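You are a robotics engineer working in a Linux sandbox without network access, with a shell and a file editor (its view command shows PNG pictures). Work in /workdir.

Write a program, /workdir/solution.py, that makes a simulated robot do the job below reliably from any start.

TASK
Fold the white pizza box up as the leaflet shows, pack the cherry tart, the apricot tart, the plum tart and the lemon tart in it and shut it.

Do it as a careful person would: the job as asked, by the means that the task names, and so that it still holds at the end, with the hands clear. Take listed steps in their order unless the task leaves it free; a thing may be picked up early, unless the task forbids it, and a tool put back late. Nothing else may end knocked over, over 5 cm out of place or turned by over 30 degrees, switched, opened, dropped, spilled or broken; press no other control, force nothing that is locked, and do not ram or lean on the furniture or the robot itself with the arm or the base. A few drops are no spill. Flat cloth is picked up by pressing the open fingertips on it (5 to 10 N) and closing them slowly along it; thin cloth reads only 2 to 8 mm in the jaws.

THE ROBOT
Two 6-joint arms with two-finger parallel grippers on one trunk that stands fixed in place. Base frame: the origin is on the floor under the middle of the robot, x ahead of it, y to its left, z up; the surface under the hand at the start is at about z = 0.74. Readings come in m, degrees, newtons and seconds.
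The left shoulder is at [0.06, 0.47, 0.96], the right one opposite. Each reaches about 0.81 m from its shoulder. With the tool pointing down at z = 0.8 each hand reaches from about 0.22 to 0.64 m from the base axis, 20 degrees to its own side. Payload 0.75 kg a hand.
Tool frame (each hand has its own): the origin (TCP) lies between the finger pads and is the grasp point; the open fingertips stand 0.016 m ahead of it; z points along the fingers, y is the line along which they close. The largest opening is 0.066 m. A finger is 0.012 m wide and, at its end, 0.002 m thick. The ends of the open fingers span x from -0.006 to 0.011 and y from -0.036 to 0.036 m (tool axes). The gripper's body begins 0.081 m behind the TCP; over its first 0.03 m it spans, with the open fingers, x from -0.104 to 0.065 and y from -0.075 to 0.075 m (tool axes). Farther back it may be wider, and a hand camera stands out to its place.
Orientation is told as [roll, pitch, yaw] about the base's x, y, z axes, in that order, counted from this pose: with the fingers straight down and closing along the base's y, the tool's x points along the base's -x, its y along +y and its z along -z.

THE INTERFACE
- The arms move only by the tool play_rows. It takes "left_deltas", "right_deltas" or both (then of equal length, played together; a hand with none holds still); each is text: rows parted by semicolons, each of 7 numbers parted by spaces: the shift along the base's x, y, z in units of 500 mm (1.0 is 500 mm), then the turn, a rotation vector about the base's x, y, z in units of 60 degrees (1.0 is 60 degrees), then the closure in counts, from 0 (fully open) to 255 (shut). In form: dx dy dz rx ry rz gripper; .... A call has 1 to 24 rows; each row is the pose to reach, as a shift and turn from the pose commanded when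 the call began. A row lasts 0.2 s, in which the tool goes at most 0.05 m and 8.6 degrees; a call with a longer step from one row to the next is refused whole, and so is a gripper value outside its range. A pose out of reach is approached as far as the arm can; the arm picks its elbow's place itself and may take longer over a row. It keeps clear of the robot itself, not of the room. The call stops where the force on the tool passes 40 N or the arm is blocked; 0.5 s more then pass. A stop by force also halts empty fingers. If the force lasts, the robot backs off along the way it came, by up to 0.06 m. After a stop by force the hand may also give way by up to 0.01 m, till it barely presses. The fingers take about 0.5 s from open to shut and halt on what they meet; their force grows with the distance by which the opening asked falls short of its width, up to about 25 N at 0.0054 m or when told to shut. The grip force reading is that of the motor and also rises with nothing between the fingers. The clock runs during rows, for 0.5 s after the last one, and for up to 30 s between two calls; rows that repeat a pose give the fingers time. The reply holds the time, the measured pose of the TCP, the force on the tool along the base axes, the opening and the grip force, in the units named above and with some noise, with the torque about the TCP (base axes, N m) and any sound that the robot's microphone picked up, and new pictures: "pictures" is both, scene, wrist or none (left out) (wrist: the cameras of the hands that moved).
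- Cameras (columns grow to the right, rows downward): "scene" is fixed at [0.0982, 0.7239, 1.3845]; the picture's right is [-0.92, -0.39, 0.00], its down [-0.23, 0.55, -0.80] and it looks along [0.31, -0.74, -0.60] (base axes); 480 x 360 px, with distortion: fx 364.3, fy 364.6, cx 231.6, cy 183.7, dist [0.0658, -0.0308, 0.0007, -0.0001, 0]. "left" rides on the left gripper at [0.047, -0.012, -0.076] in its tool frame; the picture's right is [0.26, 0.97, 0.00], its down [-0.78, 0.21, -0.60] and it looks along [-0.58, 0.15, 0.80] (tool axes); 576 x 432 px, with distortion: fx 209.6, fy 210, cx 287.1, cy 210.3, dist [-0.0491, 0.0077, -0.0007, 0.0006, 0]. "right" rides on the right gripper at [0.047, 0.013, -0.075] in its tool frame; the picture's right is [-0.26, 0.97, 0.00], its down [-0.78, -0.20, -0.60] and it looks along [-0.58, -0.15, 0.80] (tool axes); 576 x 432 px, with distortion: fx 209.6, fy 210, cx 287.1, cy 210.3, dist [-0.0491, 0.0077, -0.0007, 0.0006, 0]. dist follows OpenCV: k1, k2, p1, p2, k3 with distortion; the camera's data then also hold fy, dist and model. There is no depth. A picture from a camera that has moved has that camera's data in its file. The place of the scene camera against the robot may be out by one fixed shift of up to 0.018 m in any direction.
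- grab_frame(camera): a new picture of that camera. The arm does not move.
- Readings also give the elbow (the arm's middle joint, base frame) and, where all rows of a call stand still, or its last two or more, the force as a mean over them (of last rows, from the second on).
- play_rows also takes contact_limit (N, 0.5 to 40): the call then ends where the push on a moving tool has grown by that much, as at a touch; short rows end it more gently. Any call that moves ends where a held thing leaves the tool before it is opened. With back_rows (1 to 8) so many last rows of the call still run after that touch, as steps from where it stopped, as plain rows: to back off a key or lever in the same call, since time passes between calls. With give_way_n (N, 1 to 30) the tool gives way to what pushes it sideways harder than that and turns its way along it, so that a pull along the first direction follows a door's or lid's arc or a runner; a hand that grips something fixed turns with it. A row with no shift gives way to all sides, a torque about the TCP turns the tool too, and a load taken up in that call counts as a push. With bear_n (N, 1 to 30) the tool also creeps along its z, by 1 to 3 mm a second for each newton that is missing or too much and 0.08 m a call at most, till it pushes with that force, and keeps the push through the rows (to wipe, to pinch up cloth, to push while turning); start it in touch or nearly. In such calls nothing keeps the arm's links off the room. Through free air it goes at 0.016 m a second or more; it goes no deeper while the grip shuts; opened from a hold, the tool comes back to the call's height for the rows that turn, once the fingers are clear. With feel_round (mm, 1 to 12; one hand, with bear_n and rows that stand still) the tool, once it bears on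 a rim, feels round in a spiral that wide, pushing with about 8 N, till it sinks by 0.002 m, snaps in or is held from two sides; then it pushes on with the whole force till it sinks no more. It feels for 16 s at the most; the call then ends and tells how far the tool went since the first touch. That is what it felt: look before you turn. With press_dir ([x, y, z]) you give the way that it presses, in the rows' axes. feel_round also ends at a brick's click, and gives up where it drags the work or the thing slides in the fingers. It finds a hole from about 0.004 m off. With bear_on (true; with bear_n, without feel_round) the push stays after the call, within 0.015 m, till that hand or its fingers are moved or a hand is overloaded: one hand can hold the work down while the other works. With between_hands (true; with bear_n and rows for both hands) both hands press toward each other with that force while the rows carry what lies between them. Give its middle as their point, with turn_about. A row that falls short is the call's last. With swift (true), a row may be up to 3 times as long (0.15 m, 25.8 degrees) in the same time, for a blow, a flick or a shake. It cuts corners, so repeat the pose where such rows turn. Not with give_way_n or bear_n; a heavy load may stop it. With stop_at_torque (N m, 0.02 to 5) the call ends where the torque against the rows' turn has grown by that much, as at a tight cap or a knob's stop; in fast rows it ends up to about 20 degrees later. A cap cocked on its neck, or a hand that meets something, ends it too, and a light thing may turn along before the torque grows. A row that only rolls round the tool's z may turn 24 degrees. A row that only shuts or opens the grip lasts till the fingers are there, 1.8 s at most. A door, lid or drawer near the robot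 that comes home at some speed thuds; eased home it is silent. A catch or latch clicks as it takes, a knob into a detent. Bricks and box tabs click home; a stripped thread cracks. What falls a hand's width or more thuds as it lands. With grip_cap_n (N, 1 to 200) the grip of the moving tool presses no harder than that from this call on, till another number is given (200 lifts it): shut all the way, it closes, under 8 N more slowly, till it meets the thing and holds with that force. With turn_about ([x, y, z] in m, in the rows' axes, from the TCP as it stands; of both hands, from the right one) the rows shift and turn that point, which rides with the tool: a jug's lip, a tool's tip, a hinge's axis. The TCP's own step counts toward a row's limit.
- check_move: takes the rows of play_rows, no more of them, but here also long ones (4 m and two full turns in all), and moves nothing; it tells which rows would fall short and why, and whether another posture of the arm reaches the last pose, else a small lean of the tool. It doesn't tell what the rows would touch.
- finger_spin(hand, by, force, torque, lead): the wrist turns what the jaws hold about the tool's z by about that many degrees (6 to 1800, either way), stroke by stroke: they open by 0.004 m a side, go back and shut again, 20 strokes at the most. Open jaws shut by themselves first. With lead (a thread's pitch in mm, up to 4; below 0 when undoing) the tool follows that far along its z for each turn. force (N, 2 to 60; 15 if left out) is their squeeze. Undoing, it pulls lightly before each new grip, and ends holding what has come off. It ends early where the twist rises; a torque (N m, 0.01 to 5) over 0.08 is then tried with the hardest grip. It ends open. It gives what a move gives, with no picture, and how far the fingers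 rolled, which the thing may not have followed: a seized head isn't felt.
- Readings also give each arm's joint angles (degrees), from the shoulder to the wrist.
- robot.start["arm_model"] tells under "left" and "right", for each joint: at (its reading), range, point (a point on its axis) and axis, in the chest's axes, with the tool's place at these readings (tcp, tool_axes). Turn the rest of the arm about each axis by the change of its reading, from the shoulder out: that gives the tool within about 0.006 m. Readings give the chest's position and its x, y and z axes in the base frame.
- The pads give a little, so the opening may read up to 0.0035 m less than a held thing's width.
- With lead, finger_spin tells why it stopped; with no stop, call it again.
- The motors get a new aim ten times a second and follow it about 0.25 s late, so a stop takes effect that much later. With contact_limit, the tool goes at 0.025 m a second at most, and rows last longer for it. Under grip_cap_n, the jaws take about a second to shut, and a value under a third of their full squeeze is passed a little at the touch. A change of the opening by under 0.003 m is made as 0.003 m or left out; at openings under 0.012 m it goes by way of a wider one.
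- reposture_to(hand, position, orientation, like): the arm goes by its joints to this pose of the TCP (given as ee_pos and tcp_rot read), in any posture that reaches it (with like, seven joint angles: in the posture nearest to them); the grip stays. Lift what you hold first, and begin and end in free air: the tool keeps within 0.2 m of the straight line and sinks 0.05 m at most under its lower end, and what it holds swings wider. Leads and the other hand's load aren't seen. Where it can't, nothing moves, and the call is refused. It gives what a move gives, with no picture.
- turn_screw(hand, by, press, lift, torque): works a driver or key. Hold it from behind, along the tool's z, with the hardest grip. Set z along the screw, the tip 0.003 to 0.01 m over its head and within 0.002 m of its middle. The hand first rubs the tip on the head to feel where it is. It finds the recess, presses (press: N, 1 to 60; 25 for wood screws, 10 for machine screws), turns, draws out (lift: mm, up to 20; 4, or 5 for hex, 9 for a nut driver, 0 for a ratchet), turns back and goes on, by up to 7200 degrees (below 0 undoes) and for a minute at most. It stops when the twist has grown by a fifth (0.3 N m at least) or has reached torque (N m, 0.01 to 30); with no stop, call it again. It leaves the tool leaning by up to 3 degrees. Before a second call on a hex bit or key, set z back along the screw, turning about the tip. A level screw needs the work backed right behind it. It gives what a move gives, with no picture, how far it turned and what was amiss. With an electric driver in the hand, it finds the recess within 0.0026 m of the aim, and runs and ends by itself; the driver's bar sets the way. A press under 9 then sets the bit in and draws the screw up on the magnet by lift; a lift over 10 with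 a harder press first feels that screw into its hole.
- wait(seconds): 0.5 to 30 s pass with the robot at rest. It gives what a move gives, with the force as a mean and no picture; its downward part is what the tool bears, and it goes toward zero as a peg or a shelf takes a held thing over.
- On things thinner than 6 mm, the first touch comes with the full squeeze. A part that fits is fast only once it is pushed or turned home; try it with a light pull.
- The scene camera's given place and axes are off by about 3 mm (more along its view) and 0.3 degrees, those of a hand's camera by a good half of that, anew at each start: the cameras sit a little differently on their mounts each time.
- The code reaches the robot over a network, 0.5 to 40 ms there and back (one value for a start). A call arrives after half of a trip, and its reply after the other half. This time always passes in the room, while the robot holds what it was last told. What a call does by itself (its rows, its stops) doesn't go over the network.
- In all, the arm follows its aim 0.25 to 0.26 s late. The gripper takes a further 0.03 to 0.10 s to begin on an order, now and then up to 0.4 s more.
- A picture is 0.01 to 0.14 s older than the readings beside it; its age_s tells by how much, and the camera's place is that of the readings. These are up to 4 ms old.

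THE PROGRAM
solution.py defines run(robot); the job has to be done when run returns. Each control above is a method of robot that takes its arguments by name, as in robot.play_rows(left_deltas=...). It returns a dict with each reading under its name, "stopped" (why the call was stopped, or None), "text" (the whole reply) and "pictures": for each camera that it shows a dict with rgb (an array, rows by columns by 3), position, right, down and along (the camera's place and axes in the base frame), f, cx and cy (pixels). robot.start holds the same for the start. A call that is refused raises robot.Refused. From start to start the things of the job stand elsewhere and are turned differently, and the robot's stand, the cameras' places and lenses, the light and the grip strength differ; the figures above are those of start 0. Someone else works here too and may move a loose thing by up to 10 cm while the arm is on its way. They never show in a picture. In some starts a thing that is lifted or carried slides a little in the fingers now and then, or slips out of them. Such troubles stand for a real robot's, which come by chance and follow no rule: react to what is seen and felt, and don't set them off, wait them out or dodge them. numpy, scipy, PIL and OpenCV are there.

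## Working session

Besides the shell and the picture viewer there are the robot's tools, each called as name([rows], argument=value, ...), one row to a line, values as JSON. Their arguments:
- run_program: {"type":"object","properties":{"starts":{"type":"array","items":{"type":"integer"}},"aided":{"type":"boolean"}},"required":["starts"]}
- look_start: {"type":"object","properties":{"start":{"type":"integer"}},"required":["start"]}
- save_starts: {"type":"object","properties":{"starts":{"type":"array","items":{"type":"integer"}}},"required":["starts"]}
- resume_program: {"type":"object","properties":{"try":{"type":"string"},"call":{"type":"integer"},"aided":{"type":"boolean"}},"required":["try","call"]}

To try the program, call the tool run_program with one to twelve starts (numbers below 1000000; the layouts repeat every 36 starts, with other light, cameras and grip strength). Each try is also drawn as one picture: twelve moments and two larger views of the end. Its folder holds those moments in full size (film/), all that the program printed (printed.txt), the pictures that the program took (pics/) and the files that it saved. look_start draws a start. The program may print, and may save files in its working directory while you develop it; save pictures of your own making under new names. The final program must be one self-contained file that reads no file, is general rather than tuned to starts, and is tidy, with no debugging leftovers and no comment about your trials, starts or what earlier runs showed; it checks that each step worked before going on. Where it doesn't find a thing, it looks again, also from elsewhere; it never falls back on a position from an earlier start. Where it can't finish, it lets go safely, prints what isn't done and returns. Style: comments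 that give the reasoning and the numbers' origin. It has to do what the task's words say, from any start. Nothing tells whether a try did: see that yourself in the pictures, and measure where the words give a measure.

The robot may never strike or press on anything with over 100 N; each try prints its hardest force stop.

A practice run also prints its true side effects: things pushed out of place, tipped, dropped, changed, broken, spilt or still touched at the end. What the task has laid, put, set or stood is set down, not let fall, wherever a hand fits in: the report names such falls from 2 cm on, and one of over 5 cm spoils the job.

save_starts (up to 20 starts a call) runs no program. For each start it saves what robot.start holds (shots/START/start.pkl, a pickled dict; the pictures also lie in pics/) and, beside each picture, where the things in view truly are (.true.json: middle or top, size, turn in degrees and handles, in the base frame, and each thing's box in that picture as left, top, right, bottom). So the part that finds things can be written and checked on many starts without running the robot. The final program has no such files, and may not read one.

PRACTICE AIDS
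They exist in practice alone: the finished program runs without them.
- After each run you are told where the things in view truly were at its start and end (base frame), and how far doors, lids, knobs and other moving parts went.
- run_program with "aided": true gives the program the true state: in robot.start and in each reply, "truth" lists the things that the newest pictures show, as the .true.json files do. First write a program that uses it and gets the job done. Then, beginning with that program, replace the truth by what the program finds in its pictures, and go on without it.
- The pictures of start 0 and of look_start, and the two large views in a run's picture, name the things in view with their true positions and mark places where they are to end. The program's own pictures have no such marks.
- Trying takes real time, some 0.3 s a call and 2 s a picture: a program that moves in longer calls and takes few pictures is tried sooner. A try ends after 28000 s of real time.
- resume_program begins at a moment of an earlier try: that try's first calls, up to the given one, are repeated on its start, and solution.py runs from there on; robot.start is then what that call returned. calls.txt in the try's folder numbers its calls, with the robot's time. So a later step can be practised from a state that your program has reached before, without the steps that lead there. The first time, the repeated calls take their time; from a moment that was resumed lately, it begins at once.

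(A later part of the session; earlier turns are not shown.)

View /workdir/w/s18_scene.png

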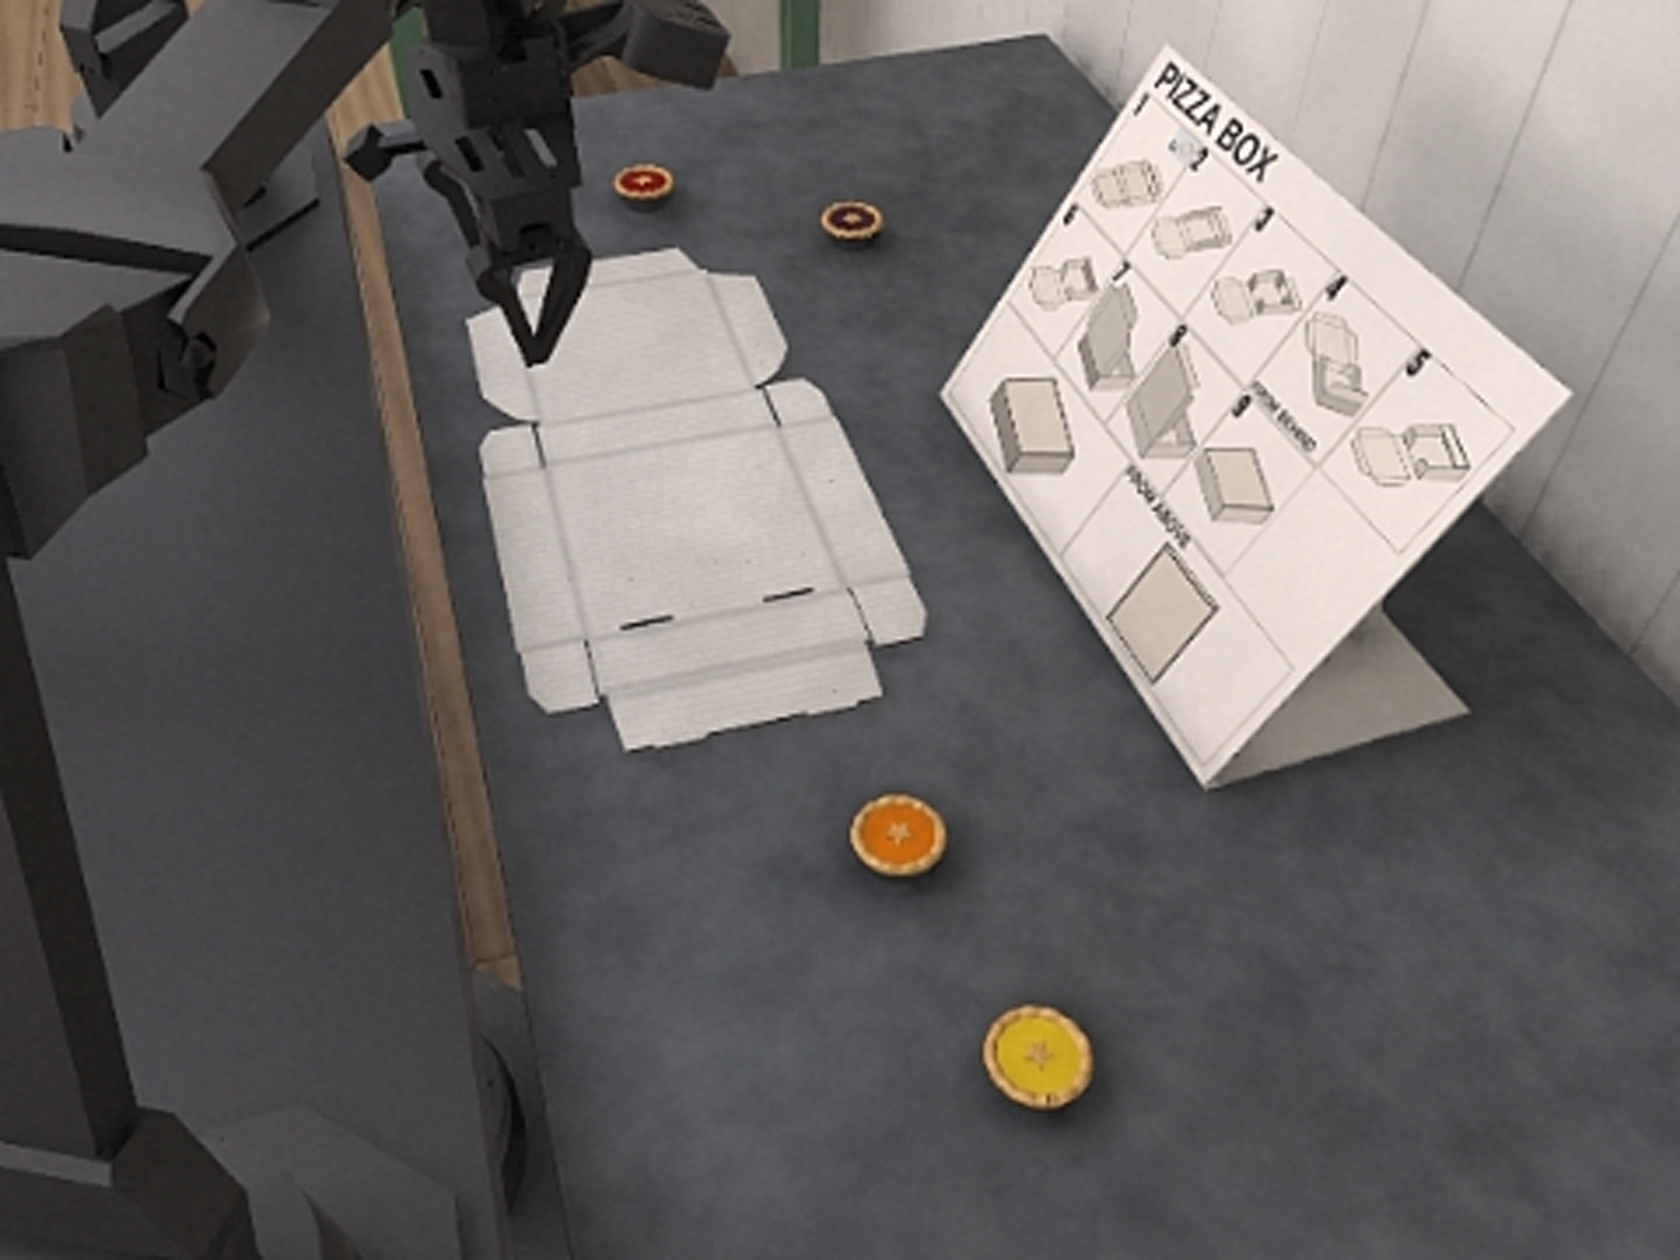

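View /workdir/w/scenes2.png

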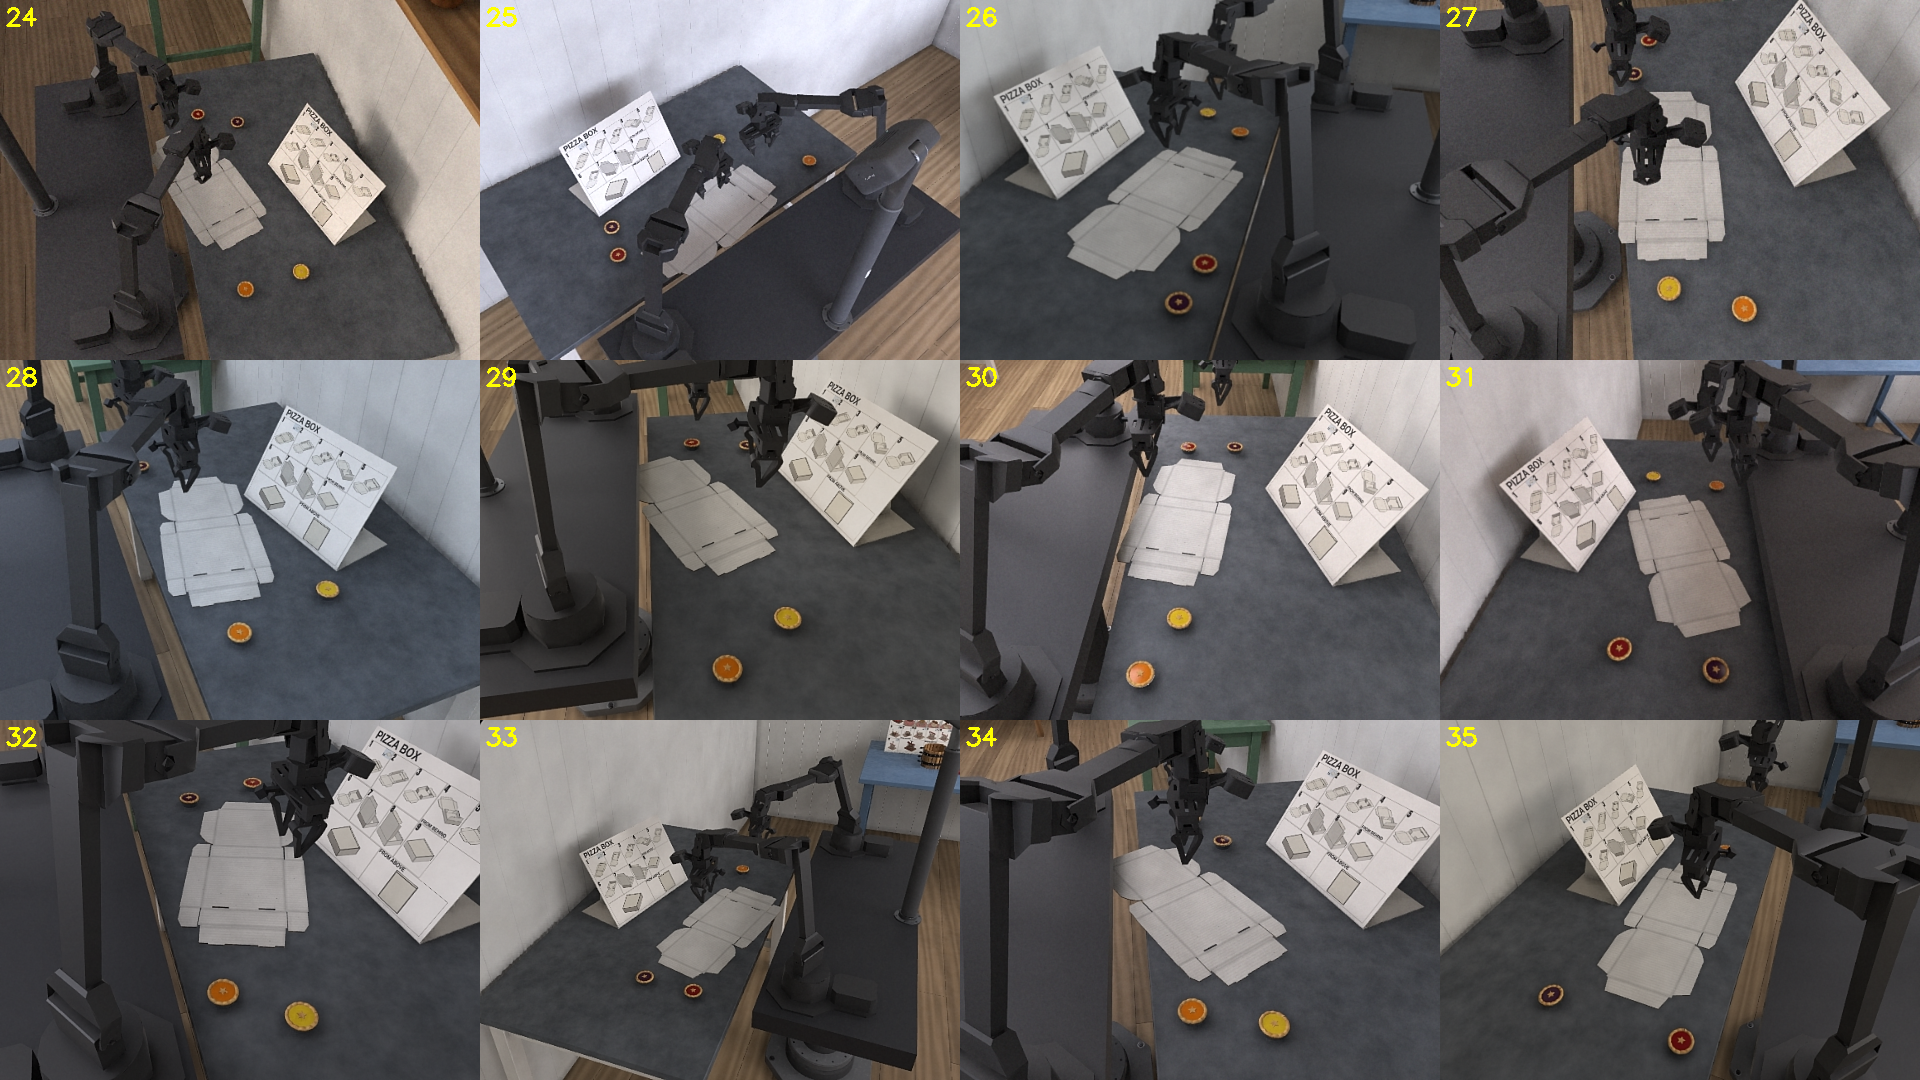

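```bash
cd /workdir && mkdir -p src
cat > src/lib0.py <<'E'
import time, pickle
import numpy as np, cv2
from scipy.spatial.transform import Rotation as Rot
np.set_printoptions(precision=4, suppress=True, linewidth=200)
R0 = np.diag([-1.0, 1.0, -1.0])
def rpy(r, p, y): return Rot.from_euler('xyz', [r, p, y], degrees=True).as_matrix() @ R0
def to_rpy(R): return Rot.from_matrix(R @ R0.T).as_euler('xyz', degrees=True)
def rotv(v): return Rot.from_rotvec(v).as_matrix()
def logr(R): return Rot.from_matrix(R).as_rotvec()
def unit(v): v = np.asarray(v, float); return v / np.linalg.norm(v)
def frame(z, y):
    z = unit(z); y = unit(np.asarray(y, float) - z * np.dot(y, z)); return np.column_stack([np.cross(y, z), y, z])
class Bot:
    def __init__(s, robot):
        s.r = robot; s.last = robot.start; s.log = []
        s.cmd = {h: s.meas(h) for h in ('left', 'right')}
        s.grip = {h: int(round(255*(1-min(1,s.last[h+'_width']/0.066)))) for h in ('left', 'right')}
        s.n = 0
    def meas(s, h): return np.array(s.last[h + '_ee_pos']), rpy(*s.last[h + '_tcp_rot'])
    def note(s, rep):
        s.n += 1
        s.last = {**s.last, **rep}
        s.log.append({'rep': rep, 'cmd': dict(s.cmd)})
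        return rep
    def move(s, pictures='none', step=0.04, astep=7.0, hold=0, **kw):
        """left=[(p,R,grip),...] waypoints"""
        paths = {h: kw.pop(h) for h in ('left', 'right') if h in kw}
        n = len(next(iter(paths.values())))
        rows = {h: [] for h in paths}
        cur = {h: s.cmd[h] for h in paths}
        for i in range(n):
            k = 1
            for h in paths:
                p, R, g = paths[h][i]
                k = max(k, int(np.ceil(np.linalg.norm(p - cur[h][0]) / step)), int(np.ceil(np.degrees(np.linalg.norm(logr(R @ cur[h][1].T))) / astep)))
            for h in paths:
                p, R, g = paths[h][i]; p0, Ra = cur[h]; w = logr(R @ Ra.T)
                if g is not None: s.grip[h] = g
                for j in range(1, k + 1): rows[h].append((p0 + (np.array(p) - p0) * j / k, rotv(w * j / k) @ Ra, s.grip[h]))
                cur[h] = (np.array(p, float), R)
        for h in rows: rows[h] += [rows[h][-1]] * hold
        N = len(next(iter(rows.values())))
        for a in range(0, N, 24):
            args = {}
            for h in rows:
                p0, Ra = s.cmd[h]
                args[h + '_deltas'] = '; '.join(' '.join('%.5f' % v for v in [*((p - p0) / 0.5), *(np.degrees(logr(R @ Ra.T)) / 60)]) + ' %d' % g for p, R, g in rows[h][a:a + 24])
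                s.cmd[h] = rows[h][a:a + 24][-1][:2]
            if a + 24 >= N and pictures != 'none': args['pictures'] = pictures
            rep = s.note(s.r.play_rows(**args, **kw))
            if rep['stopped']:
                print('STOPPED', rep['stopped'])
                for h in rows: s.cmd[h] = s.meas(h)
                break
        return rep
    def show(s, h, tag=''):
        p, R = s.meas(h)
        print(s.n, tag, h, 't%.1f' % s.last['time'], 'p', p, 'err mm', np.round((p - s.cmd[h][0]) * 1000, 1), 'deg', np.round(np.degrees(logr(R @ s.cmd[h][1].T)), 1), 'F', s.last[h + '_wrist_force'], 'w', s.last[h + '_width'], 'q', s.last[h + '_joint angles'])
    def save(s): pickle.dump({'start': s.r.start, 'log': s.log}, open('log.pkl', 'wb'))
E
cat > src/e1.py <<'E'
def run(robot):
    b = Bot(robot)
    print([k for k in robot.start], [k for k in dir(robot) if not k.startswith('_')])
    r = b.move(left=[(np.array([0.42,0.155,0.97]), rpy(0,0,0), 0)]); print(r['text']); print(list(r)); b.show('left')
    r = b.move(right=[(np.array([0.3,-0.35,1.0]), rpy(0,0,0), 255)]); b.show('right')
    for p,o in [([0.50,0.25,0.99],(0,-45,25)),([0.55,0.27,1.02],(0,-55,25)),([0.58,0.17,1.02],(0,-55,25)),([0.52,0.35,1.02],(0,-55,25))]:
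        r = b.move(left=[(np.array(p), rpy(*o), 0)],pictures='both',hold=1); b.show('left')
    print(r['text'])
    for g,o in [(0,(0,0,0)),(0,(0,0,60)),(255,(0,0,60)),(255,(0,0,-30))]:
        r = b.move(left=[(np.array([0.40,0.3,0.95]), rpy(*o), g)],pictures='both',hold=2); b.show('left')
    r=robot.grab_frame(camera='right'); print(r['text'], list(r))
    r=robot.check_move(left_deltas='0.8 0 0 0 0 0 0'); print(r['text'], list(r))
    b.save()
E
cat src/lib0.py src/e1.py > solution.py
```

```text
(no output)
```

run_program(starts=[0], aided=true)

```text
start 0: the program ran to its end; ended at 20 s after 12 calls; force stops 0; side effects: none; picture: runs/003_start0/film.png
truly, at the start (base frame, m): white pizza box middle [0.393, 0.02, 0.741], turned 28.0 degrees; cherry tart middle [0.42, 0.368, 0.751], turned 51.0 degrees; white pizza box inside top [0.392, 0.022, 0.743], turned 28.0 degrees; apricot tart middle [0.357, -0.462, 0.751], turned -123.0 degrees; plum tart middle [0.512, 0.344, 0.751], turned -88.0 degrees; lemon tart middle [0.501, -0.327, 0.751], turned -112.0 degrees; white pizza box right back ear middle [0.437, 0.181, 0.741], turned to 0.0 degrees (shut 90.0, open 0.0); white pizza box back wall middle [0.336, 0.127, 0.741], turned to -0.0 degrees (shut 90.0, open 0.0); white pizza box left front ear middle [0.349, -0.142, 0.741], turned to -0.0 degrees (shut 90.0, open 0.0); white pizza box left side middle [0.291, -0.034, 0.741], turned to 0.0 degrees (shut 90.0, open 0.0); white pizza box right lid wing middle [0.372, 0.281, 0.741], turned to 0.0 degrees (shut 90.0, open 0.0); white pizza box lid middle [0.281, 0.228, 0.741], turned to 0.0 degrees (shut 90.0, open 0.0); white pizza box right side middle [0.495, 0.075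, 0.741], turned to 0.0 degrees (shut 90.0, open 0.0); white pizza box front wall middle [0.45, -0.086, 0.741], turned to -0.0 degrees (shut 90.0, open 0.0); white pizza box wall top middle [0.463, -0.11, 0.741], turned to -0.0 degrees (shut 90.0, open 0.0); white pizza box inner wall middle [0.476, -0.134, 0.741], turned to 0.0 degrees (shut 90.0, open 0.0)
truly, at the end (base frame, m): white pizza box middle [0.393, 0.02, 0.741], turned 28.0 degrees; cherry tart middle [0.42, 0.368, 0.751], turned 51.0 degrees; white pizza box inside top [0.392, 0.022, 0.743], turned 28.0 degrees; apricot tart middle [0.357, -0.462, 0.751], turned -123.0 degrees; plum tart middle [0.512, 0.344, 0.751], turned -88.0 degrees; lemon tart middle [0.501, -0.327, 0.751], turned -112.0 degrees; white pizza box right lid wing middle [0.372, 0.281, 0.741], turned to 0.0 degrees (shut 90.0, open 0.0); white pizza box right back ear middle [0.437, 0.181, 0.741], turned to 0.0 degrees (shut 90.0, open 0.0); white pizza box lid middle [0.281, 0.228, 0.741], turned to 0.0 degrees (shut 90.0, open 0.0); white pizza box lid flap middle [0.228, 0.326, 0.741], turned to 0.0 degrees (shut 90.0, open 0.0); white pizza box back wall middle [0.336, 0.127, 0.741], turned to -0.0 degrees (shut 90.0, open 0.0); white pizza box left lid wing middle [0.186, 0.181, 0.741], turned to 0.0 degrees (shut 90.0, open 0.0); white pizza box right side middle [0.495, 0.075, 0.741], turned to 0.0 degrees (shut 90.0, open 0.0); white pizza box left front ear middle [0.349, -0.142, 0.741], turned to -0.0 degrees (shut 90.0, open 0.0); white pizza box left back ear middle [0.234, 0.071, 0.741], turned to 0.0 degrees (shut 90.0, open 0.0); white pizza box inner wall middle [0.476, -0.134, 0.741], turned to 0.0 degrees (shut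 90.0, open 0.0)
truly, parts that move: white pizza box right back ear turns from 90 (shut) to 0 (open) degrees: 0 at the start, 0 to 0 on the way, 0 at the end; white pizza box back wall turns from 90 (shut) to 0 (open) degrees: -0 at the start, -0 to -0 on the way, -0 at the end; white pizza box left front ear turns from 90 (shut) to 0 (open) degrees: -0 at the start, -0 to -0 on the way, -0 at the end; white pizza box left side turns from 90 (shut) to 0 (open) degrees: 0 at the start, 0 to 0 on the way, 0 at the end; white pizza box right lid wing turns from 90 (shut) to 0 (open) degrees: 0 at the start, 0 to 0 on the way, 0 at the end; white pizza box lid turns from 90 (shut) to 0 (open) degrees: 0 at the start, 0 to 0 on the way, 0 at the end; white pizza box right side turns from 90 (shut) to 0 (open) degrees: 0 at the start, 0 to 0 on the way, 0 at the end; white pizza box front wall turns from 90 (shut) to 0 (open) degrees: -0 at the start, -0 to -0 on the way, -0 at the end
-0. ] F [-14.6, 12.1, -4.8] w 0.0661 q [41.4, 24.0, 0.0, 73.2, 0.1, 82.3, 41.3]
2  right t2.5 p [ 0.3025 -0.3459  1.0017] err mm [2.5 4.1 1.7] deg [ 0.3  0.2 -0. ] F [10.3, 5.8, 1.7] w 0.0 q [26.9, -15.1, 0.0, 117.3, 0.4, 77.8, 26.7]
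3  left t4.8 p [0.5001 0.2481 0.9816] err mm [ 0.1 -1.9 -8.4] deg [ 0.9  0.9 -0.8] F [12.9, -13.2, 0.7] w 0.0661 q [42.0, 16.4, 0.0, 94.6, -48.7, 59.6, 88.0]
4  left t6.0 p [0.5468 0.2705 1.0215] err mm [-3.2  0.5  1.5] deg [ 0.4 -0.  -0.5] F [-12.6, 8.3, -1.0] w 0.0661 q [38.4, 17.3, 0.0, 90.8, -59.6, 58.0, 90.1]
5  left t7.3 p [0.5805 0.1707 1.0196] err mm [ 0.5  0.7 -0.4] deg [ 0.3 -0.4 -0.6] F [-15.9, 17.3, -4.7] w 0.0661 q [44.7, 35.9, 0.0, 60.9, -55.5, 69.1, 83.4]
6  left t9.1 p [0.5223 0.3465 1.012 ] err mm [ 2.3 -3.5 -8. ] deg [ 0.7  0.6 -0.6] F [13.0, -9.5, 0.3] w 0.0661 q [31.4, 7.0, 0.0, 107.2, -63.2, 49.7, 92.0]
time: 9.1
left_ee_pos: [0.5223, 0.3465, 1.012]
left_tcp_rot: [1.6, -54.7, 23.1]
left_wrist_force: [13.0, -9.5, 0.3]
left_moment: [0.18, 0.18, 0.41]
left_width: 0.0661
left_finger_force: 0.1
left_joint angles: [31.4, 7.0, 0.0, 107.2, -63.2, 49.7, 92.0]
left_elbow: [0.1411, 0.42, 1.251]
right_ee_pos: [0.3015, -0.3481, 1.0016]
right_tcp_rot: [0.3, 0.4, -0.1]
right_wrist_force: [7.0, 5.3, -1.3]
right_moment: [0.11, -0.26, 0.0]
right_width: 0.0
right_finger_force: 19.9
right_joint angles: [26.5, -15.4, 0.0, 117.7, 0.4, 77.9, 26.4]
right_elbow: [0.0401, -0.48, 1.265]
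left joints allow a turn about the tool's z of: [260.0, -80.0]
chest position: [-0.0, -0.0001, 0.9599]
chest axes: [[1.0, 0.0, 0.0], [0.0, 1.0, 0.0], [0.0, 0.0, 1.0]]
7  left t11.8 p [0.397  0.3003 0.9548] err mm [-3.   0.3  4.8] deg [-0.4 -0.3  0.1] F [-11.9, 5.1, -3.5] w 0.0661 q [26.6, 6.3, 0.0, 102.6, 0.3, 70.8, 26.6]
8  left t14.6 p [0.3981 0.3016 0.9547] err mm [-1.9  1.6  4.7] deg [ 0.5 -0.5  0.1] F [-11.2, 6.9, -3.5] w 0.0661 q [26.8, 6.5, 0.0, 102.4, -0.6, 70.9, 87.0]
9  left t16.1 p [0.3982 0.3011 0.9549] err mm [-1.8  1.1  4.9] deg [ 0.5 -0.5  0.1] F [-8.2, 4.5, -2.7] w 0.0 q [26.9, 6.5, 0.0, 102.3, -0.6, 70.9, 87.1]
10  left t19.6 p [0.3975 0.3002 0.9547] err mm [-2.5  0.2  4.7] deg [-0.8  0.4  0.2] F [-11.5, 4.3, -3.7] w 0.0 q [26.2, 6.6, 0.0, 102.2, 0.9, 71.3, -4.0]
taken ['stopped', 'text', 'taken', 'truth', 'pictures']
left hand would fall short: row 1 (row 1: the arm is stretched; short by 0.193 m and 0.0 degrees; no clear posture reaches the last pose from here) ['stopped', 'text', 'left hand would fall short', 'truth', 'pictures']
```

```bash
cd /workdir && ls -R runs/003_start0 | head -70; head -c 2500 runs/003_start0/printed.txt; cat runs/003_start0/calls.txt | cut -c1-200
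```

```text
runs/003_start0:
calls.txt
film
film.png
log.pkl
pics
printed.txt
solution.py

runs/003_start0/film:
00_0s.png
01_5s.png
02_6s.png
03_6s.png
04_7s.png
05_9s.png
06_12s.png
07_15s.png
08_16s.png
09_16s.png
10_20s.png
11_20s.png

runs/003_start0/pics:
000_left.json
000_left.png
000_right.json
000_right.png
000_scene.json
000_scene.png
003_left.json
003_left.png
003_scene.json
003_scene.png
004_left.json
004_left.png
004_scene.json
004_scene.png
005_left.json
005_left.png
005_scene.json
005_scene.png
006_left.json
006_left.png
006_scene.json
006_scene.png
007_left.json
007_left.png
007_scene.json
007_scene.png
008_left.json
008_left.png
008_scene.json
008_scene.png
009_left.json
009_left.png
009_scene.json
009_scene.png
010_left.json
010_left.png
010_scene.json
010_scene.png
011_right.json
011_right.png
['stopped', 'text', 'time', 'left_ee_pos', 'left_tcp_rot', 'left_wrist_force', 'left_moment', 'left_width', 'left_finger_force', 'left_joint angles', 'left_elbow', 'right_ee_pos', 'right_tcp_rot', 'right_wrist_force', 'right_moment', 'right_width', 'right_finger_force', 'right_joint angles', 'right_elbow', 'chest position', 'chest axes', 'truth', 'pictures', 'arm_model'] ['Refused', 'start']
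time: 0.8
left_ee_pos: [0.4168, 0.1554, 0.9726]
left_tcp_rot: [-0.4, -0.3, 0.0]
left_wrist_force: [-14.6, 12.1, -4.8]
left_moment: [-0.31, -0.26, -0.03]
left_width: 0.0661
left_finger_force: 0.1
left_joint angles: [41.4, 24.0, 0.0, 73.2, 0.1, 82.3, 41.3]
left_elbow: [0.1922, 0.3531, 1.2101]
right_ee_pos: [0.3322, -0.1227, 0.9822]
right_tcp_rot: [-0.5, 0.4, 0.1]
right_wrist_force: [-1.9, -4.0, -3.8]
right_moment: [0.36, -0.19, 0.02]
right_width: 0.0661
right_finger_force: 0.0
right_joint angles: [51.9, 17.5, 0.0, 81.3, 0.0, 81.8, 51.8]
right_elbow: [0.1509, -0.3539, 1.2281]
left joints allow a turn about the tool's z of: [210.0, -130.0]
chest position: [-0.0, -0.0001, 0.9599]
chest axes: [[1.0, 0.0, 0.0], [0.0, 1.0, 0.0], [0.0, 0.0, 1.0]]
['stopped', 'text', 'time', 'left_ee_pos', 'left_tcp_rot', 'left_wrist_force', 'left_moment', 'left_width', 'left_finger_force', 'left_joint angles', 'left_elbow', 'right_ee_pos', 'right_tcp_rot', 'right_wrist_force', 'right_moment', 'right_width', 'right_finger_force', 'right_joint angles', 'right_elbow', "left joints allow a turn about the tool's z of", 'chest position', 'chest axes', 'truth', 'pictures']
1  left t0.8 p [0.4168 0.1554 0.9726] err mm [-3.2  0.4  2.6] deg [-0.4 -0.3 -0. ] F [-14.6, 12.1, -4.8] w 0.0661 q [41.4, 24.0, 0.0, 73.2, 0.1, 82.3, 41.3]
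2  right t2.5 p [ 0.3025 -0.3459  1.0017] err mm [2.5 4.1 1.7] deg [ 0.3  0.2 -0. ] F [10.3, 5.8, 1.7] w 0.0 q [26.9, -15.1, 0.0, 117.3, 0.4, 77.8, 26.7]
3  left t4.8 p [0.5001 0.2481 0.9816] err mm [ 0.1 -1.9 -8.4] deg [ 0.9  0.9 -0.8] F [12.9, -13.2, 0.7] w 0.0661 q [42.0, 16.4, 0.0, 94.6, -48.7, 59.6, 88.0]
4  left t6.0 p [0.5468 0.2705 1.0215] err mm [-3.2  0.5  1.5] deg [ 0.4 -0.  -0.5] F [-12.6, 8.3, -1.0] w 0.0661 q [38.4, 17.3, 0.0, 90.8, -59.6, 58.0, 90.1]
5  left t7.3 p [0.5805 0.1707 1.0196] err mm [ 0.5  0.7 -0.4] deg [ 0.3 -0.4 -0.6] F [-15.9, 17.3, -4.7] w 0.0661 q [44.7, 35.9, 0.0, 60.9, -55.5, 69.1, 83.4]
6  left t9.1 p [0.5223 0.3465 1.012 ] err mm [ 2.3 -3.5 -8. ] deg [ 0.7  0.6 -0.6] F [13.0, -9.5, 0.3] w 0.0661 q [31.4, 7.0, 0.0, 107.2, -63.2, 49.7, 92.0]
tim1 0.8 s play_rows
2 2.5 s play_rows
3 4.8 s play_rows
4 6.0 s play_rows
5 7.3 s play_rows
6 9.1 s play_rows
7 11.8 s play_rows
8 14.6 s play_rows
9 16.1 s play_rows
10 19.6 s play_rows
11 19.7 s grab_frame
12 19.7 s check_move
```

```bash
cd /workdir && cat > w/tile.py <<'E'
import sys,cv2,numpy as np
# tile.py out scale cols files...
out,sc,cols=sys.argv[1],float(sys.argv[2]),int(sys.argv[3]); ims=[]
for f in sys.argv[4:]:
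    im=cv2.imread(f); im=cv2.resize(im,(int(576*sc),int(432*sc)),interpolation=cv2.INTER_CUBIC if sc>1 else cv2.INTER_AREA)
    cv2.putText(im,f.split('/')[-1][:-4],(3,14),0,0.5,(0,255,255),1); ims.append(im)
while len(ims)%cols: ims.append(ims[0]*0)
cv2.imwrite(out,np.vstack([np.hstack(ims[i:i+cols]) for i in range(0,len(ims),cols)]))
E
P=runs/003_start0/pics; python3 w/tile.py w/a.png 1 3 $P/00[4-6]_left.png $P/007_scene.png $P/008_scene.png $P/009_left.png
```

```text
(no output)
```

View /workdir/w/a.png

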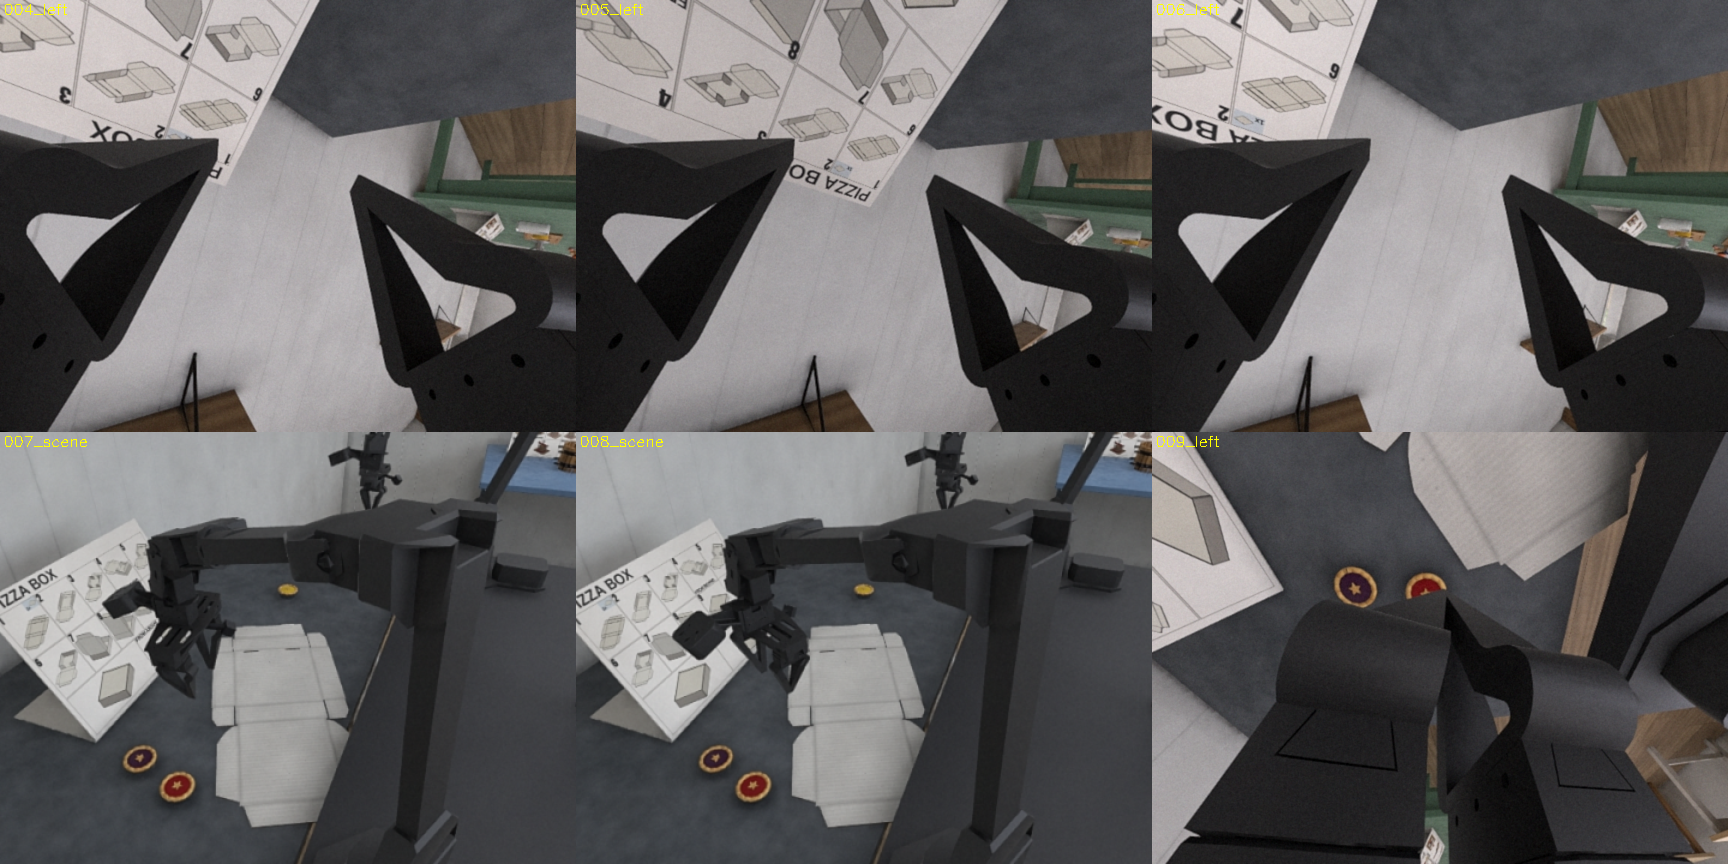

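```bash
cd /workdir && cat > w/cam.py <<'E'
import numpy as np,cv2,json,pickle
np.set_printoptions(precision=4, suppress=True, linewidth=200)
def K(c): return np.array([[c['f'],0,c['cx']],[0,c['fy'],c['cy']],[0,0,1.]])
def Rc(c):
    M=np.column_stack([c['right'],c['down'],c['along']]); u,_,v=np.linalg.svd(M); return u@v
def rays(c,px):
    n=cv2.undistortPointsIter(np.array(px,float).reshape(-1,1,2),K(c),np.array(c['dist'],float),None,None,(3,30,1e-9)).reshape(-1,2)
    return np.column_stack([n,np.ones(len(n))])@Rc(c).T
def onz(c,px,z=0.74):
    d=rays(c,px); p=np.array(c['position']); return p+d*((z-p[2])/d[:,2])[:,None]
def proj(c,P):
    Q=(np.array(P,float).reshape(-1,3)-c['position'])@Rc(c)
    return cv2.projectPoints(Q,np.zeros(3),np.zeros(3),K(c),np.array(c['dist'],float))[0].reshape(-1,2)
E
python3 -c "
import sys; sys.path.insert(0,'w')
from cam import *
c=json.load(open('start0/pics/000_scene.json'))
A=onz(c,[(80,258),(170,162)]); print(A)
u=(A[1]-A[0]); u/=np.linalg.norm(u); d=rays(c,[(335/3,217/3)])[0]; p=np.array(c['position'])
t=np.dot(A[1]-p,u)/np.dot(d,u); T=p+t*d; print(T,u,T-A[1],np.linalg.norm(T-A[1]),np.linalg.norm(A[1]-A[0]))
"

```

```text
[[ 0.6439  0.3259  0.74  ]
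 [ 0.6603 -0.1031  0.74  ]]
[ 0.8155 -0.0972  1.0096] [ 0.0381 -0.9993  0.    ] [0.1552 0.0059 0.2696] 0.31110700025013766 0.4293430487721876
```

```bash
cd /workdir && cat > src/e1.py <<'E'
def run(robot):
    b = Bot(robot)
    r = b.move(right=[(np.array([0.3,-0.35,1.0]), rpy(0,0,0), 0)])
    for p,o in [([0.58,0.24,0.97],(0,-60,-5)),([0.58,0.11,0.97],(0,-60,-5)),([0.56,0.0,0.97],(0,-60,-10)),([0.55,0.11,0.92],(0,-60,-5)),([0.55,0.24,0.92],(0,-60,-5))]:
        r = b.move(left=[(np.array(p), rpy(*o), 0)],pictures='wrist',hold=1); b.show('left')
    for p,o in [([0.42,0.05,0.9],(0,-25,0)),([0.38,0.22,0.9],(0,-25,0)),([0.30,0.30,0.86],(0,-25,0)),([0.42,0.3,0.86],(0,-25,0)),([0.30,0.35,1.0],(0,0,0))]:
        r = b.move(left=[(np.array(p), rpy(*o), 0)],pictures='wrist',hold=1); b.show('left')
    for p,o in [([0.48,-0.1,0.9],(0,-25,0)),([0.42,0.0,0.95],(0,-25,0)),([0.4,-0.15,0.86],(0,-25,0))]:
        r = b.move(right=[(np.array(p), rpy(*o), 0)],pictures='wrist',hold=1); b.show('right')
    b.save()
E
cat src/lib0.py src/e1.py > solution.py
```

```text
(no output)
```

run_program(starts=[0], aided=true)

```text
start 0: the program ran to its end; ended at 24 s after 14 calls; force stops 0; side effects: none; picture: runs/004_start0/film.png
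truly, at the start (base frame, m): white pizza box middle [0.393, 0.02, 0.741], turned 28.0 degrees; cherry tart middle [0.42, 0.368, 0.751], turned 51.0 degrees; white pizza box inside top [0.392, 0.022, 0.743], turned 28.0 degrees; apricot tart middle [0.357, -0.462, 0.751], turned -123.0 degrees; plum tart middle [0.512, 0.344, 0.751], turned -88.0 degrees; lemon tart middle [0.501, -0.327, 0.751], turned -112.0 degrees; white pizza box right back ear middle [0.437, 0.181, 0.741], turned to 0.0 degrees (shut 90.0, open 0.0); white pizza box back wall middle [0.336, 0.127, 0.741], turned to -0.0 degrees (shut 90.0, open 0.0); white pizza box left front ear middle [0.349, -0.142, 0.741], turned to -0.0 degrees (shut 90.0, open 0.0); white pizza box left side middle [0.291, -0.034, 0.741], turned to 0.0 degrees (shut 90.0, open 0.0); white pizza box right lid wing middle [0.372, 0.281, 0.741], turned to 0.0 degrees (shut 90.0, open 0.0); white pizza box lid middle [0.281, 0.228, 0.741], turned to 0.0 degrees (shut 90.0, open 0.0); white pizza box right side middle [0.495, 0.075, 0.741], turned to 0.0 degrees (shut 90.0, open 0.0); white pizza box front wall middle [0.45, -0.086, 0.741], turned to -0.0 degrees (shut 90.0, open 0.0); white pizza box wall top middle [0.463, -0.11, 0.741], turned to -0.0 degrees (shut 90.0, open 0.0); white pizza box inner wall middle [0.476, -0.134, 0.741], turned to 0.0 degrees (shut 90.0, open 0.0)
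truly, at the end (base frame, m): white pizza box middle [0.393, 0.02, 0.741], turned 28.0 degrees; cherry tart middle [0.42, 0.368, 0.751], turned 51.0 degrees; white pizza box inside top [0.392, 0.022, 0.743], turned 28.0 degrees; apricot tart middle [0.357, -0.462, 0.751], turned -123.0 degrees; plum tart middle [0.512, 0.344, 0.751], turned -88.0 degrees; lemon tart middle [0.501, -0.327, 0.751], turned -112.0 degrees; white pizza box left front ear middle [0.349, -0.142, 0.741], turned to -0.0 degrees (shut 90.0, open 0.0); white pizza box wall top middle [0.463, -0.11, 0.741], turned to -0.0 degrees (shut 90.0, open 0.0); white pizza box front wall middle [0.45, -0.086, 0.741], turned to -0.0 degrees (shut 90.0, open 0.0); white pizza box inner wall middle [0.476, -0.134, 0.741], turned to 0.0 degrees (shut 90.0, open 0.0); white pizza box left side middle [0.291, -0.034, 0.741], turned to 0.0 degrees (shut 90.0, open 0.0); white pizza box lid flap middle [0.228, 0.326, 0.741], turned to 0.0 degrees (shut 90.0, open 0.0); white pizza box right side middle [0.495, 0.075, 0.741], turned to 0.0 degrees (shut 90.0, open 0.0); white pizza box right lid wing middle [0.372, 0.281, 0.741], turned to 0.0 degrees (shut 90.0, open 0.0); white pizza box lid middle [0.281, 0.228, 0.741], turned to 0.0 degrees (shut 90.0, open 0.0); white pizza box left back ear middle [0.234, 0.071, 0.741], turned to 0.0 degrees (shut 90.0, open 0.0)
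truly, parts that move: white pizza box right back ear turns from 90 (shut) to 0 (open) degrees: 0 at the start, 0 to 0 on the way, 0 at the end; white pizza box back wall turns from 90 (shut) to 0 (open) degrees: -0 at the start, -0 to -0 on the way, -0 at the end; white pizza box left front ear turns from 90 (shut) to 0 (open) degrees: -0 at the start, -0 to -0 on the way, -0 at the end; white pizza box left side turns from 90 (shut) to 0 (open) degrees: 0 at the start, 0 to 0 on the way, 0 at the end; white pizza box right lid wing turns from 90 (shut) to 0 (open) degrees: 0 at the start, 0 to 0 on the way, 0 at the end; white pizza box lid turns from 90 (shut) to 0 (open) degrees: 0 at the start, 0 to 0 on the way, 0 at the end; white pizza box right side turns from 90 (shut) to 0 (open) degrees: 0 at the start, 0 to 0 on the way, 0 at the end; white pizza box front wall turns from 90 (shut) to 0 (open) degrees: -0 at the start, -0 to -0 on the way, -0 at the end
2  left t4.3 p [0.5797 0.2388 0.977 ] err mm [-0.3 -1.2  7. ] deg [-0.4 -0.7 -0.6] F [1.1, -2.1, 4.0] w 0.0661 q [31.7, 17.8, 0.0, 102.7, -86.4, 22.4, 99.8]
3  left t5.8 p [0.5782 0.1124 0.9691] err mm [-1.8  2.4 -0.9] deg [ 0.1  0.1 -0.7] F [-11.9, 14.6, -0.6] w 0.0661 q [44.5, 31.7, 0.0, 80.8, -69.2, 35.4, 86.8]
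4  left t7.2 p [0.5602 0.0021 0.9672] err mm [ 0.2  2.1 -2.8] deg [ 0.2  0.1 -0.4] F [-15.2, 21.2, -1.0] w 0.0661 q [52.9, 45.0, 0.0, 57.1, -58.6, 43.3, 74.5]
5  left t8.7 p [0.5485 0.1097 0.9023] err mm [ -1.5  -0.3 -17.7] deg [ 1.   1.1 -0.6] F [11.8, -14.8, -6.0] w 0.0661 q [47.3, 34.8, 0.0, 88.9, -82.0, 35.5, 104.3]
6  left t10.3 p [0.5492 0.239  0.9082] err mm [ -0.8  -1.  -11.8] deg [ 0.8  1.  -0.9] F [11.9, -9.0, -5.6] w 0.0661 q [34.0, 21.7, 0.0, 111.5, -108.8, 25.6, 125.5]
7  left t12.2 p [0.4193 0.0532 0.9014] err mm [-0.7  3.2  1.4] deg [-0.1 -0.5 -0.2] F [-11.1, 16.8, -2.4] w 0.0661 q [56.7, 33.2, 0.0, 75.6, -24.7, 58.9, 67.1]
8  left t14.0 p [0.3787 0.2202 0.8971] err mm [-1.3  0.2 -2.9] deg [ 0.5  0.4 -0.2] F [8.8, -11.5, -1.0] w 0.0661 q [46.9, 7.4, 0.0, 117.3, -27.6, 41.7, 65.1]
9  left t15.3 p [0.2999 0.302  0.8635] err mm [-0.1  2.   3.5] deg [ 0.4 -0.1 -0.2] F [8.6, -8.8, -2.6] w 0.0661 q [47.4, -6.4, 0.0, 143.7, -37.7, 30.9, 77.8]
10  left t16.6 p [0.4158 0.3016 0.8637] err mm [-4.2  1.6  3.7] deg [-0.4 -0.3 -0.5] F [-10.5, 5.0, 0.3] w 0.0661 q [31.6, 7.6, 0.0, 125.5, -27.8, 27.6, 53.8]
11  left t18.4 p [0.2991 0.3501 0.9982] err mm [-0.9  0.1 -1.8] deg [-0.   0.8  0.2] F [0.7, -0.8, -8.6] w 0.0661 q [26.4, -15.5, 0.0, 118.4, 0.4, 77.8, 26.4]
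12  right t20.9 p [ 0.4783 -0.1024  0.9002] err mm [-1.7 -2.4  0.2] deg [-0.   0.1  0.7] F [-12.3, -15.0, -0.4] w 0.0661 q [47.6, 32.8, 0.0, 76.3, -21.9, 55.3, 57.0]
13  right t22.5 p [ 0.4208 -0.0008  0.95  ] err mm [ 0.8 -0.8  0. ] deg [ 0.  -0.1  0.6] F [-13.0, -23.5, -5.0] w 0.0661 q [59.5, 41.7, 0.0, 51.0, -22.0, 74.9, 62.3]
14  right t24.2 p [ 0.3964 -0.1519  0.8495] err mm [ -3.6  -1.9 -10.5] deg [-1.1  1.   0.5] F [9.7, 14.2, -4.6] w 0.0661 q [51.5, 22.8, 0.0, 104.5, -29.4, 41.8, 71.0]
```

```bash
cd /workdir && P=runs/004_start0/pics; python3 -c "
import cv2,numpy as np
P='$P'
ims=[cv2.resize(cv2.rotate(cv2.imread(f'{P}/00{k}_left.png')[:230],cv2.ROTATE_180),None,fx=1.6,fy=1.6,interpolation=cv2.INTER_CUBIC) for k in (2,3,4,6,5,5)]
cv2.imwrite('w/a.png',np.vstack([np.hstack(ims[0:2]),np.hstack([ims[3],ims[4]]),np.hstack([ims[2],ims[2]*0])]))
"
```

```text
[ WARN:0@0.024] global loadsave.cpp:275 findDecoder imread_('runs/004_start0/pics/004_left.png'): can't open/read file: check file path/integrity
Traceback (most recent call last):
  File "<string>", line 4, in <module>
    ims=[cv2.resize(cv2.rotate(cv2.imread(f'{P}/00{k}_left.png')[:230],cv2.ROTATE_180),None,fx=1.6,fy=1.6,interpolation=cv2.INTER_CUBIC) for k in (2,3,4,6,5,5)]
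                               ~~~~~~~~~~~~~~~~~~~~~~~~~~~~~~~~~^^^^^^
TypeError: 'NoneType' object is not subscriptable
```

View /workdir/w/a.png

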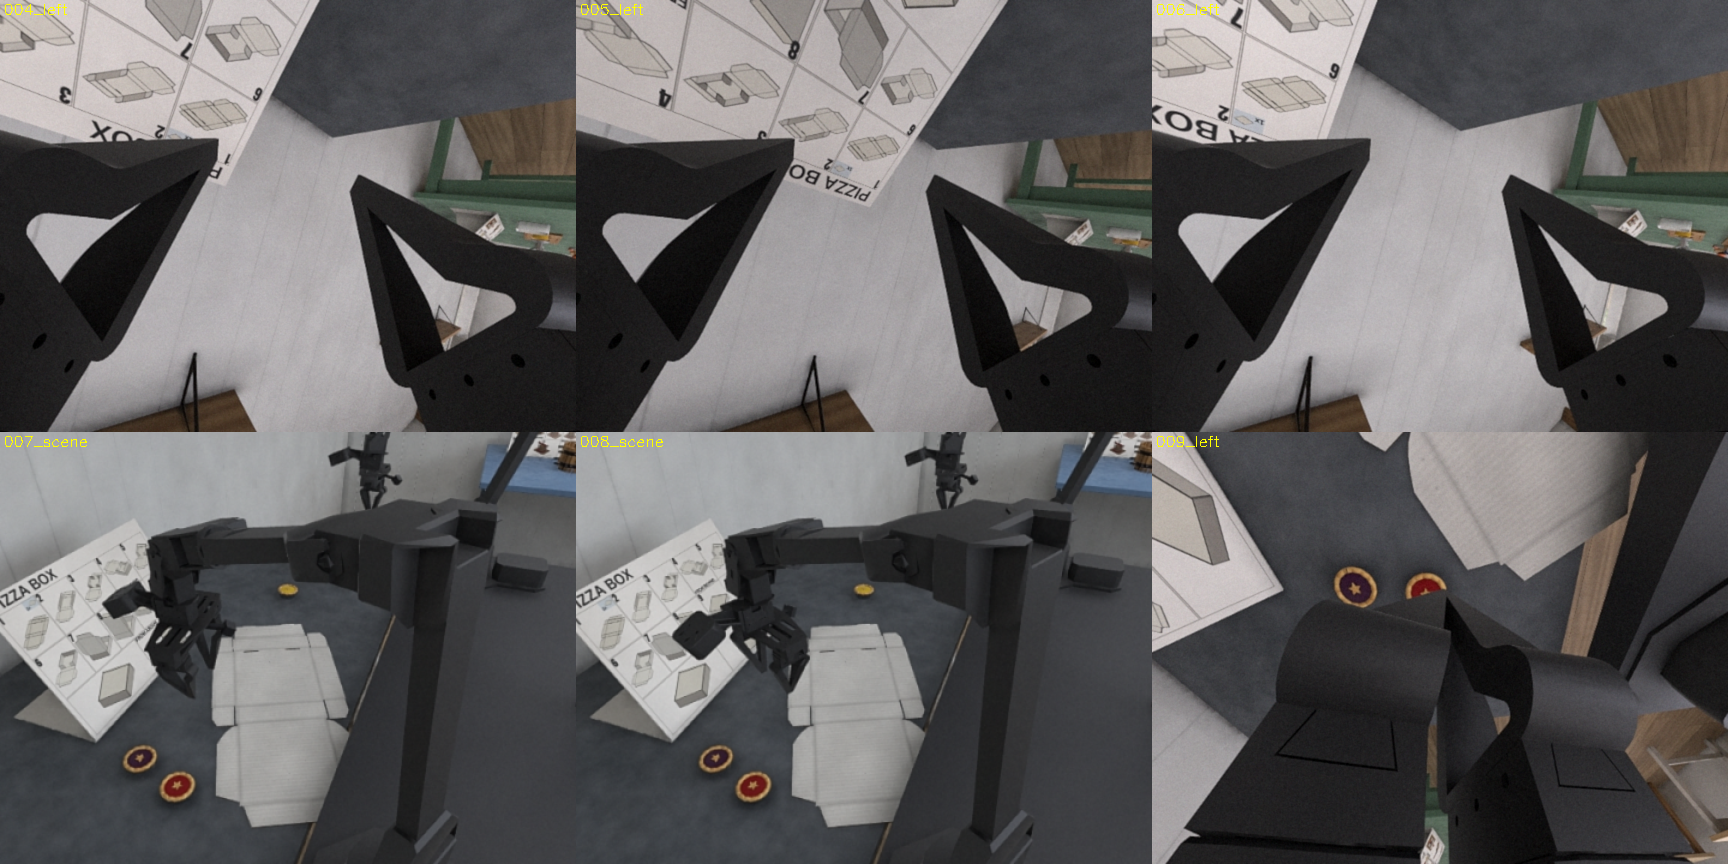

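```bash
cd /workdir && ls runs/004_start0/pics | grep png | tr '\n' ' '; python3 -c "
import cv2,numpy as np,pickle
L=pickle.load(open('runs/004_start0/log.pkl','rb'))['log']
ims=[cv2.resize(cv2.rotate(L[k-1]['rep']['pictures']['left']['rgb'][:230,:,::-1].copy(),cv2.ROTATE_180),None,fx=1.6,fy=1.6,interpolation=cv2.INTER_CUBIC) for k in (2,3,4,6,5,5)]
cv2.imwrite('w/b.png',np.vstack([np.hstack(ims[0:2]),np.hstack([ims[3],ims[4]]),np.hstack([ims[2],ims[2]*0])]))
"
```

```text
000_left.png 000_right.png 000_scene.png 002_left.png 003_left.png 005_left.png 006_left.png 007_left.png 008_left.png 010_left.png 011_left.png 012_left.png 013_left.png 015_right.png 016_right.png 017_right.png 
```

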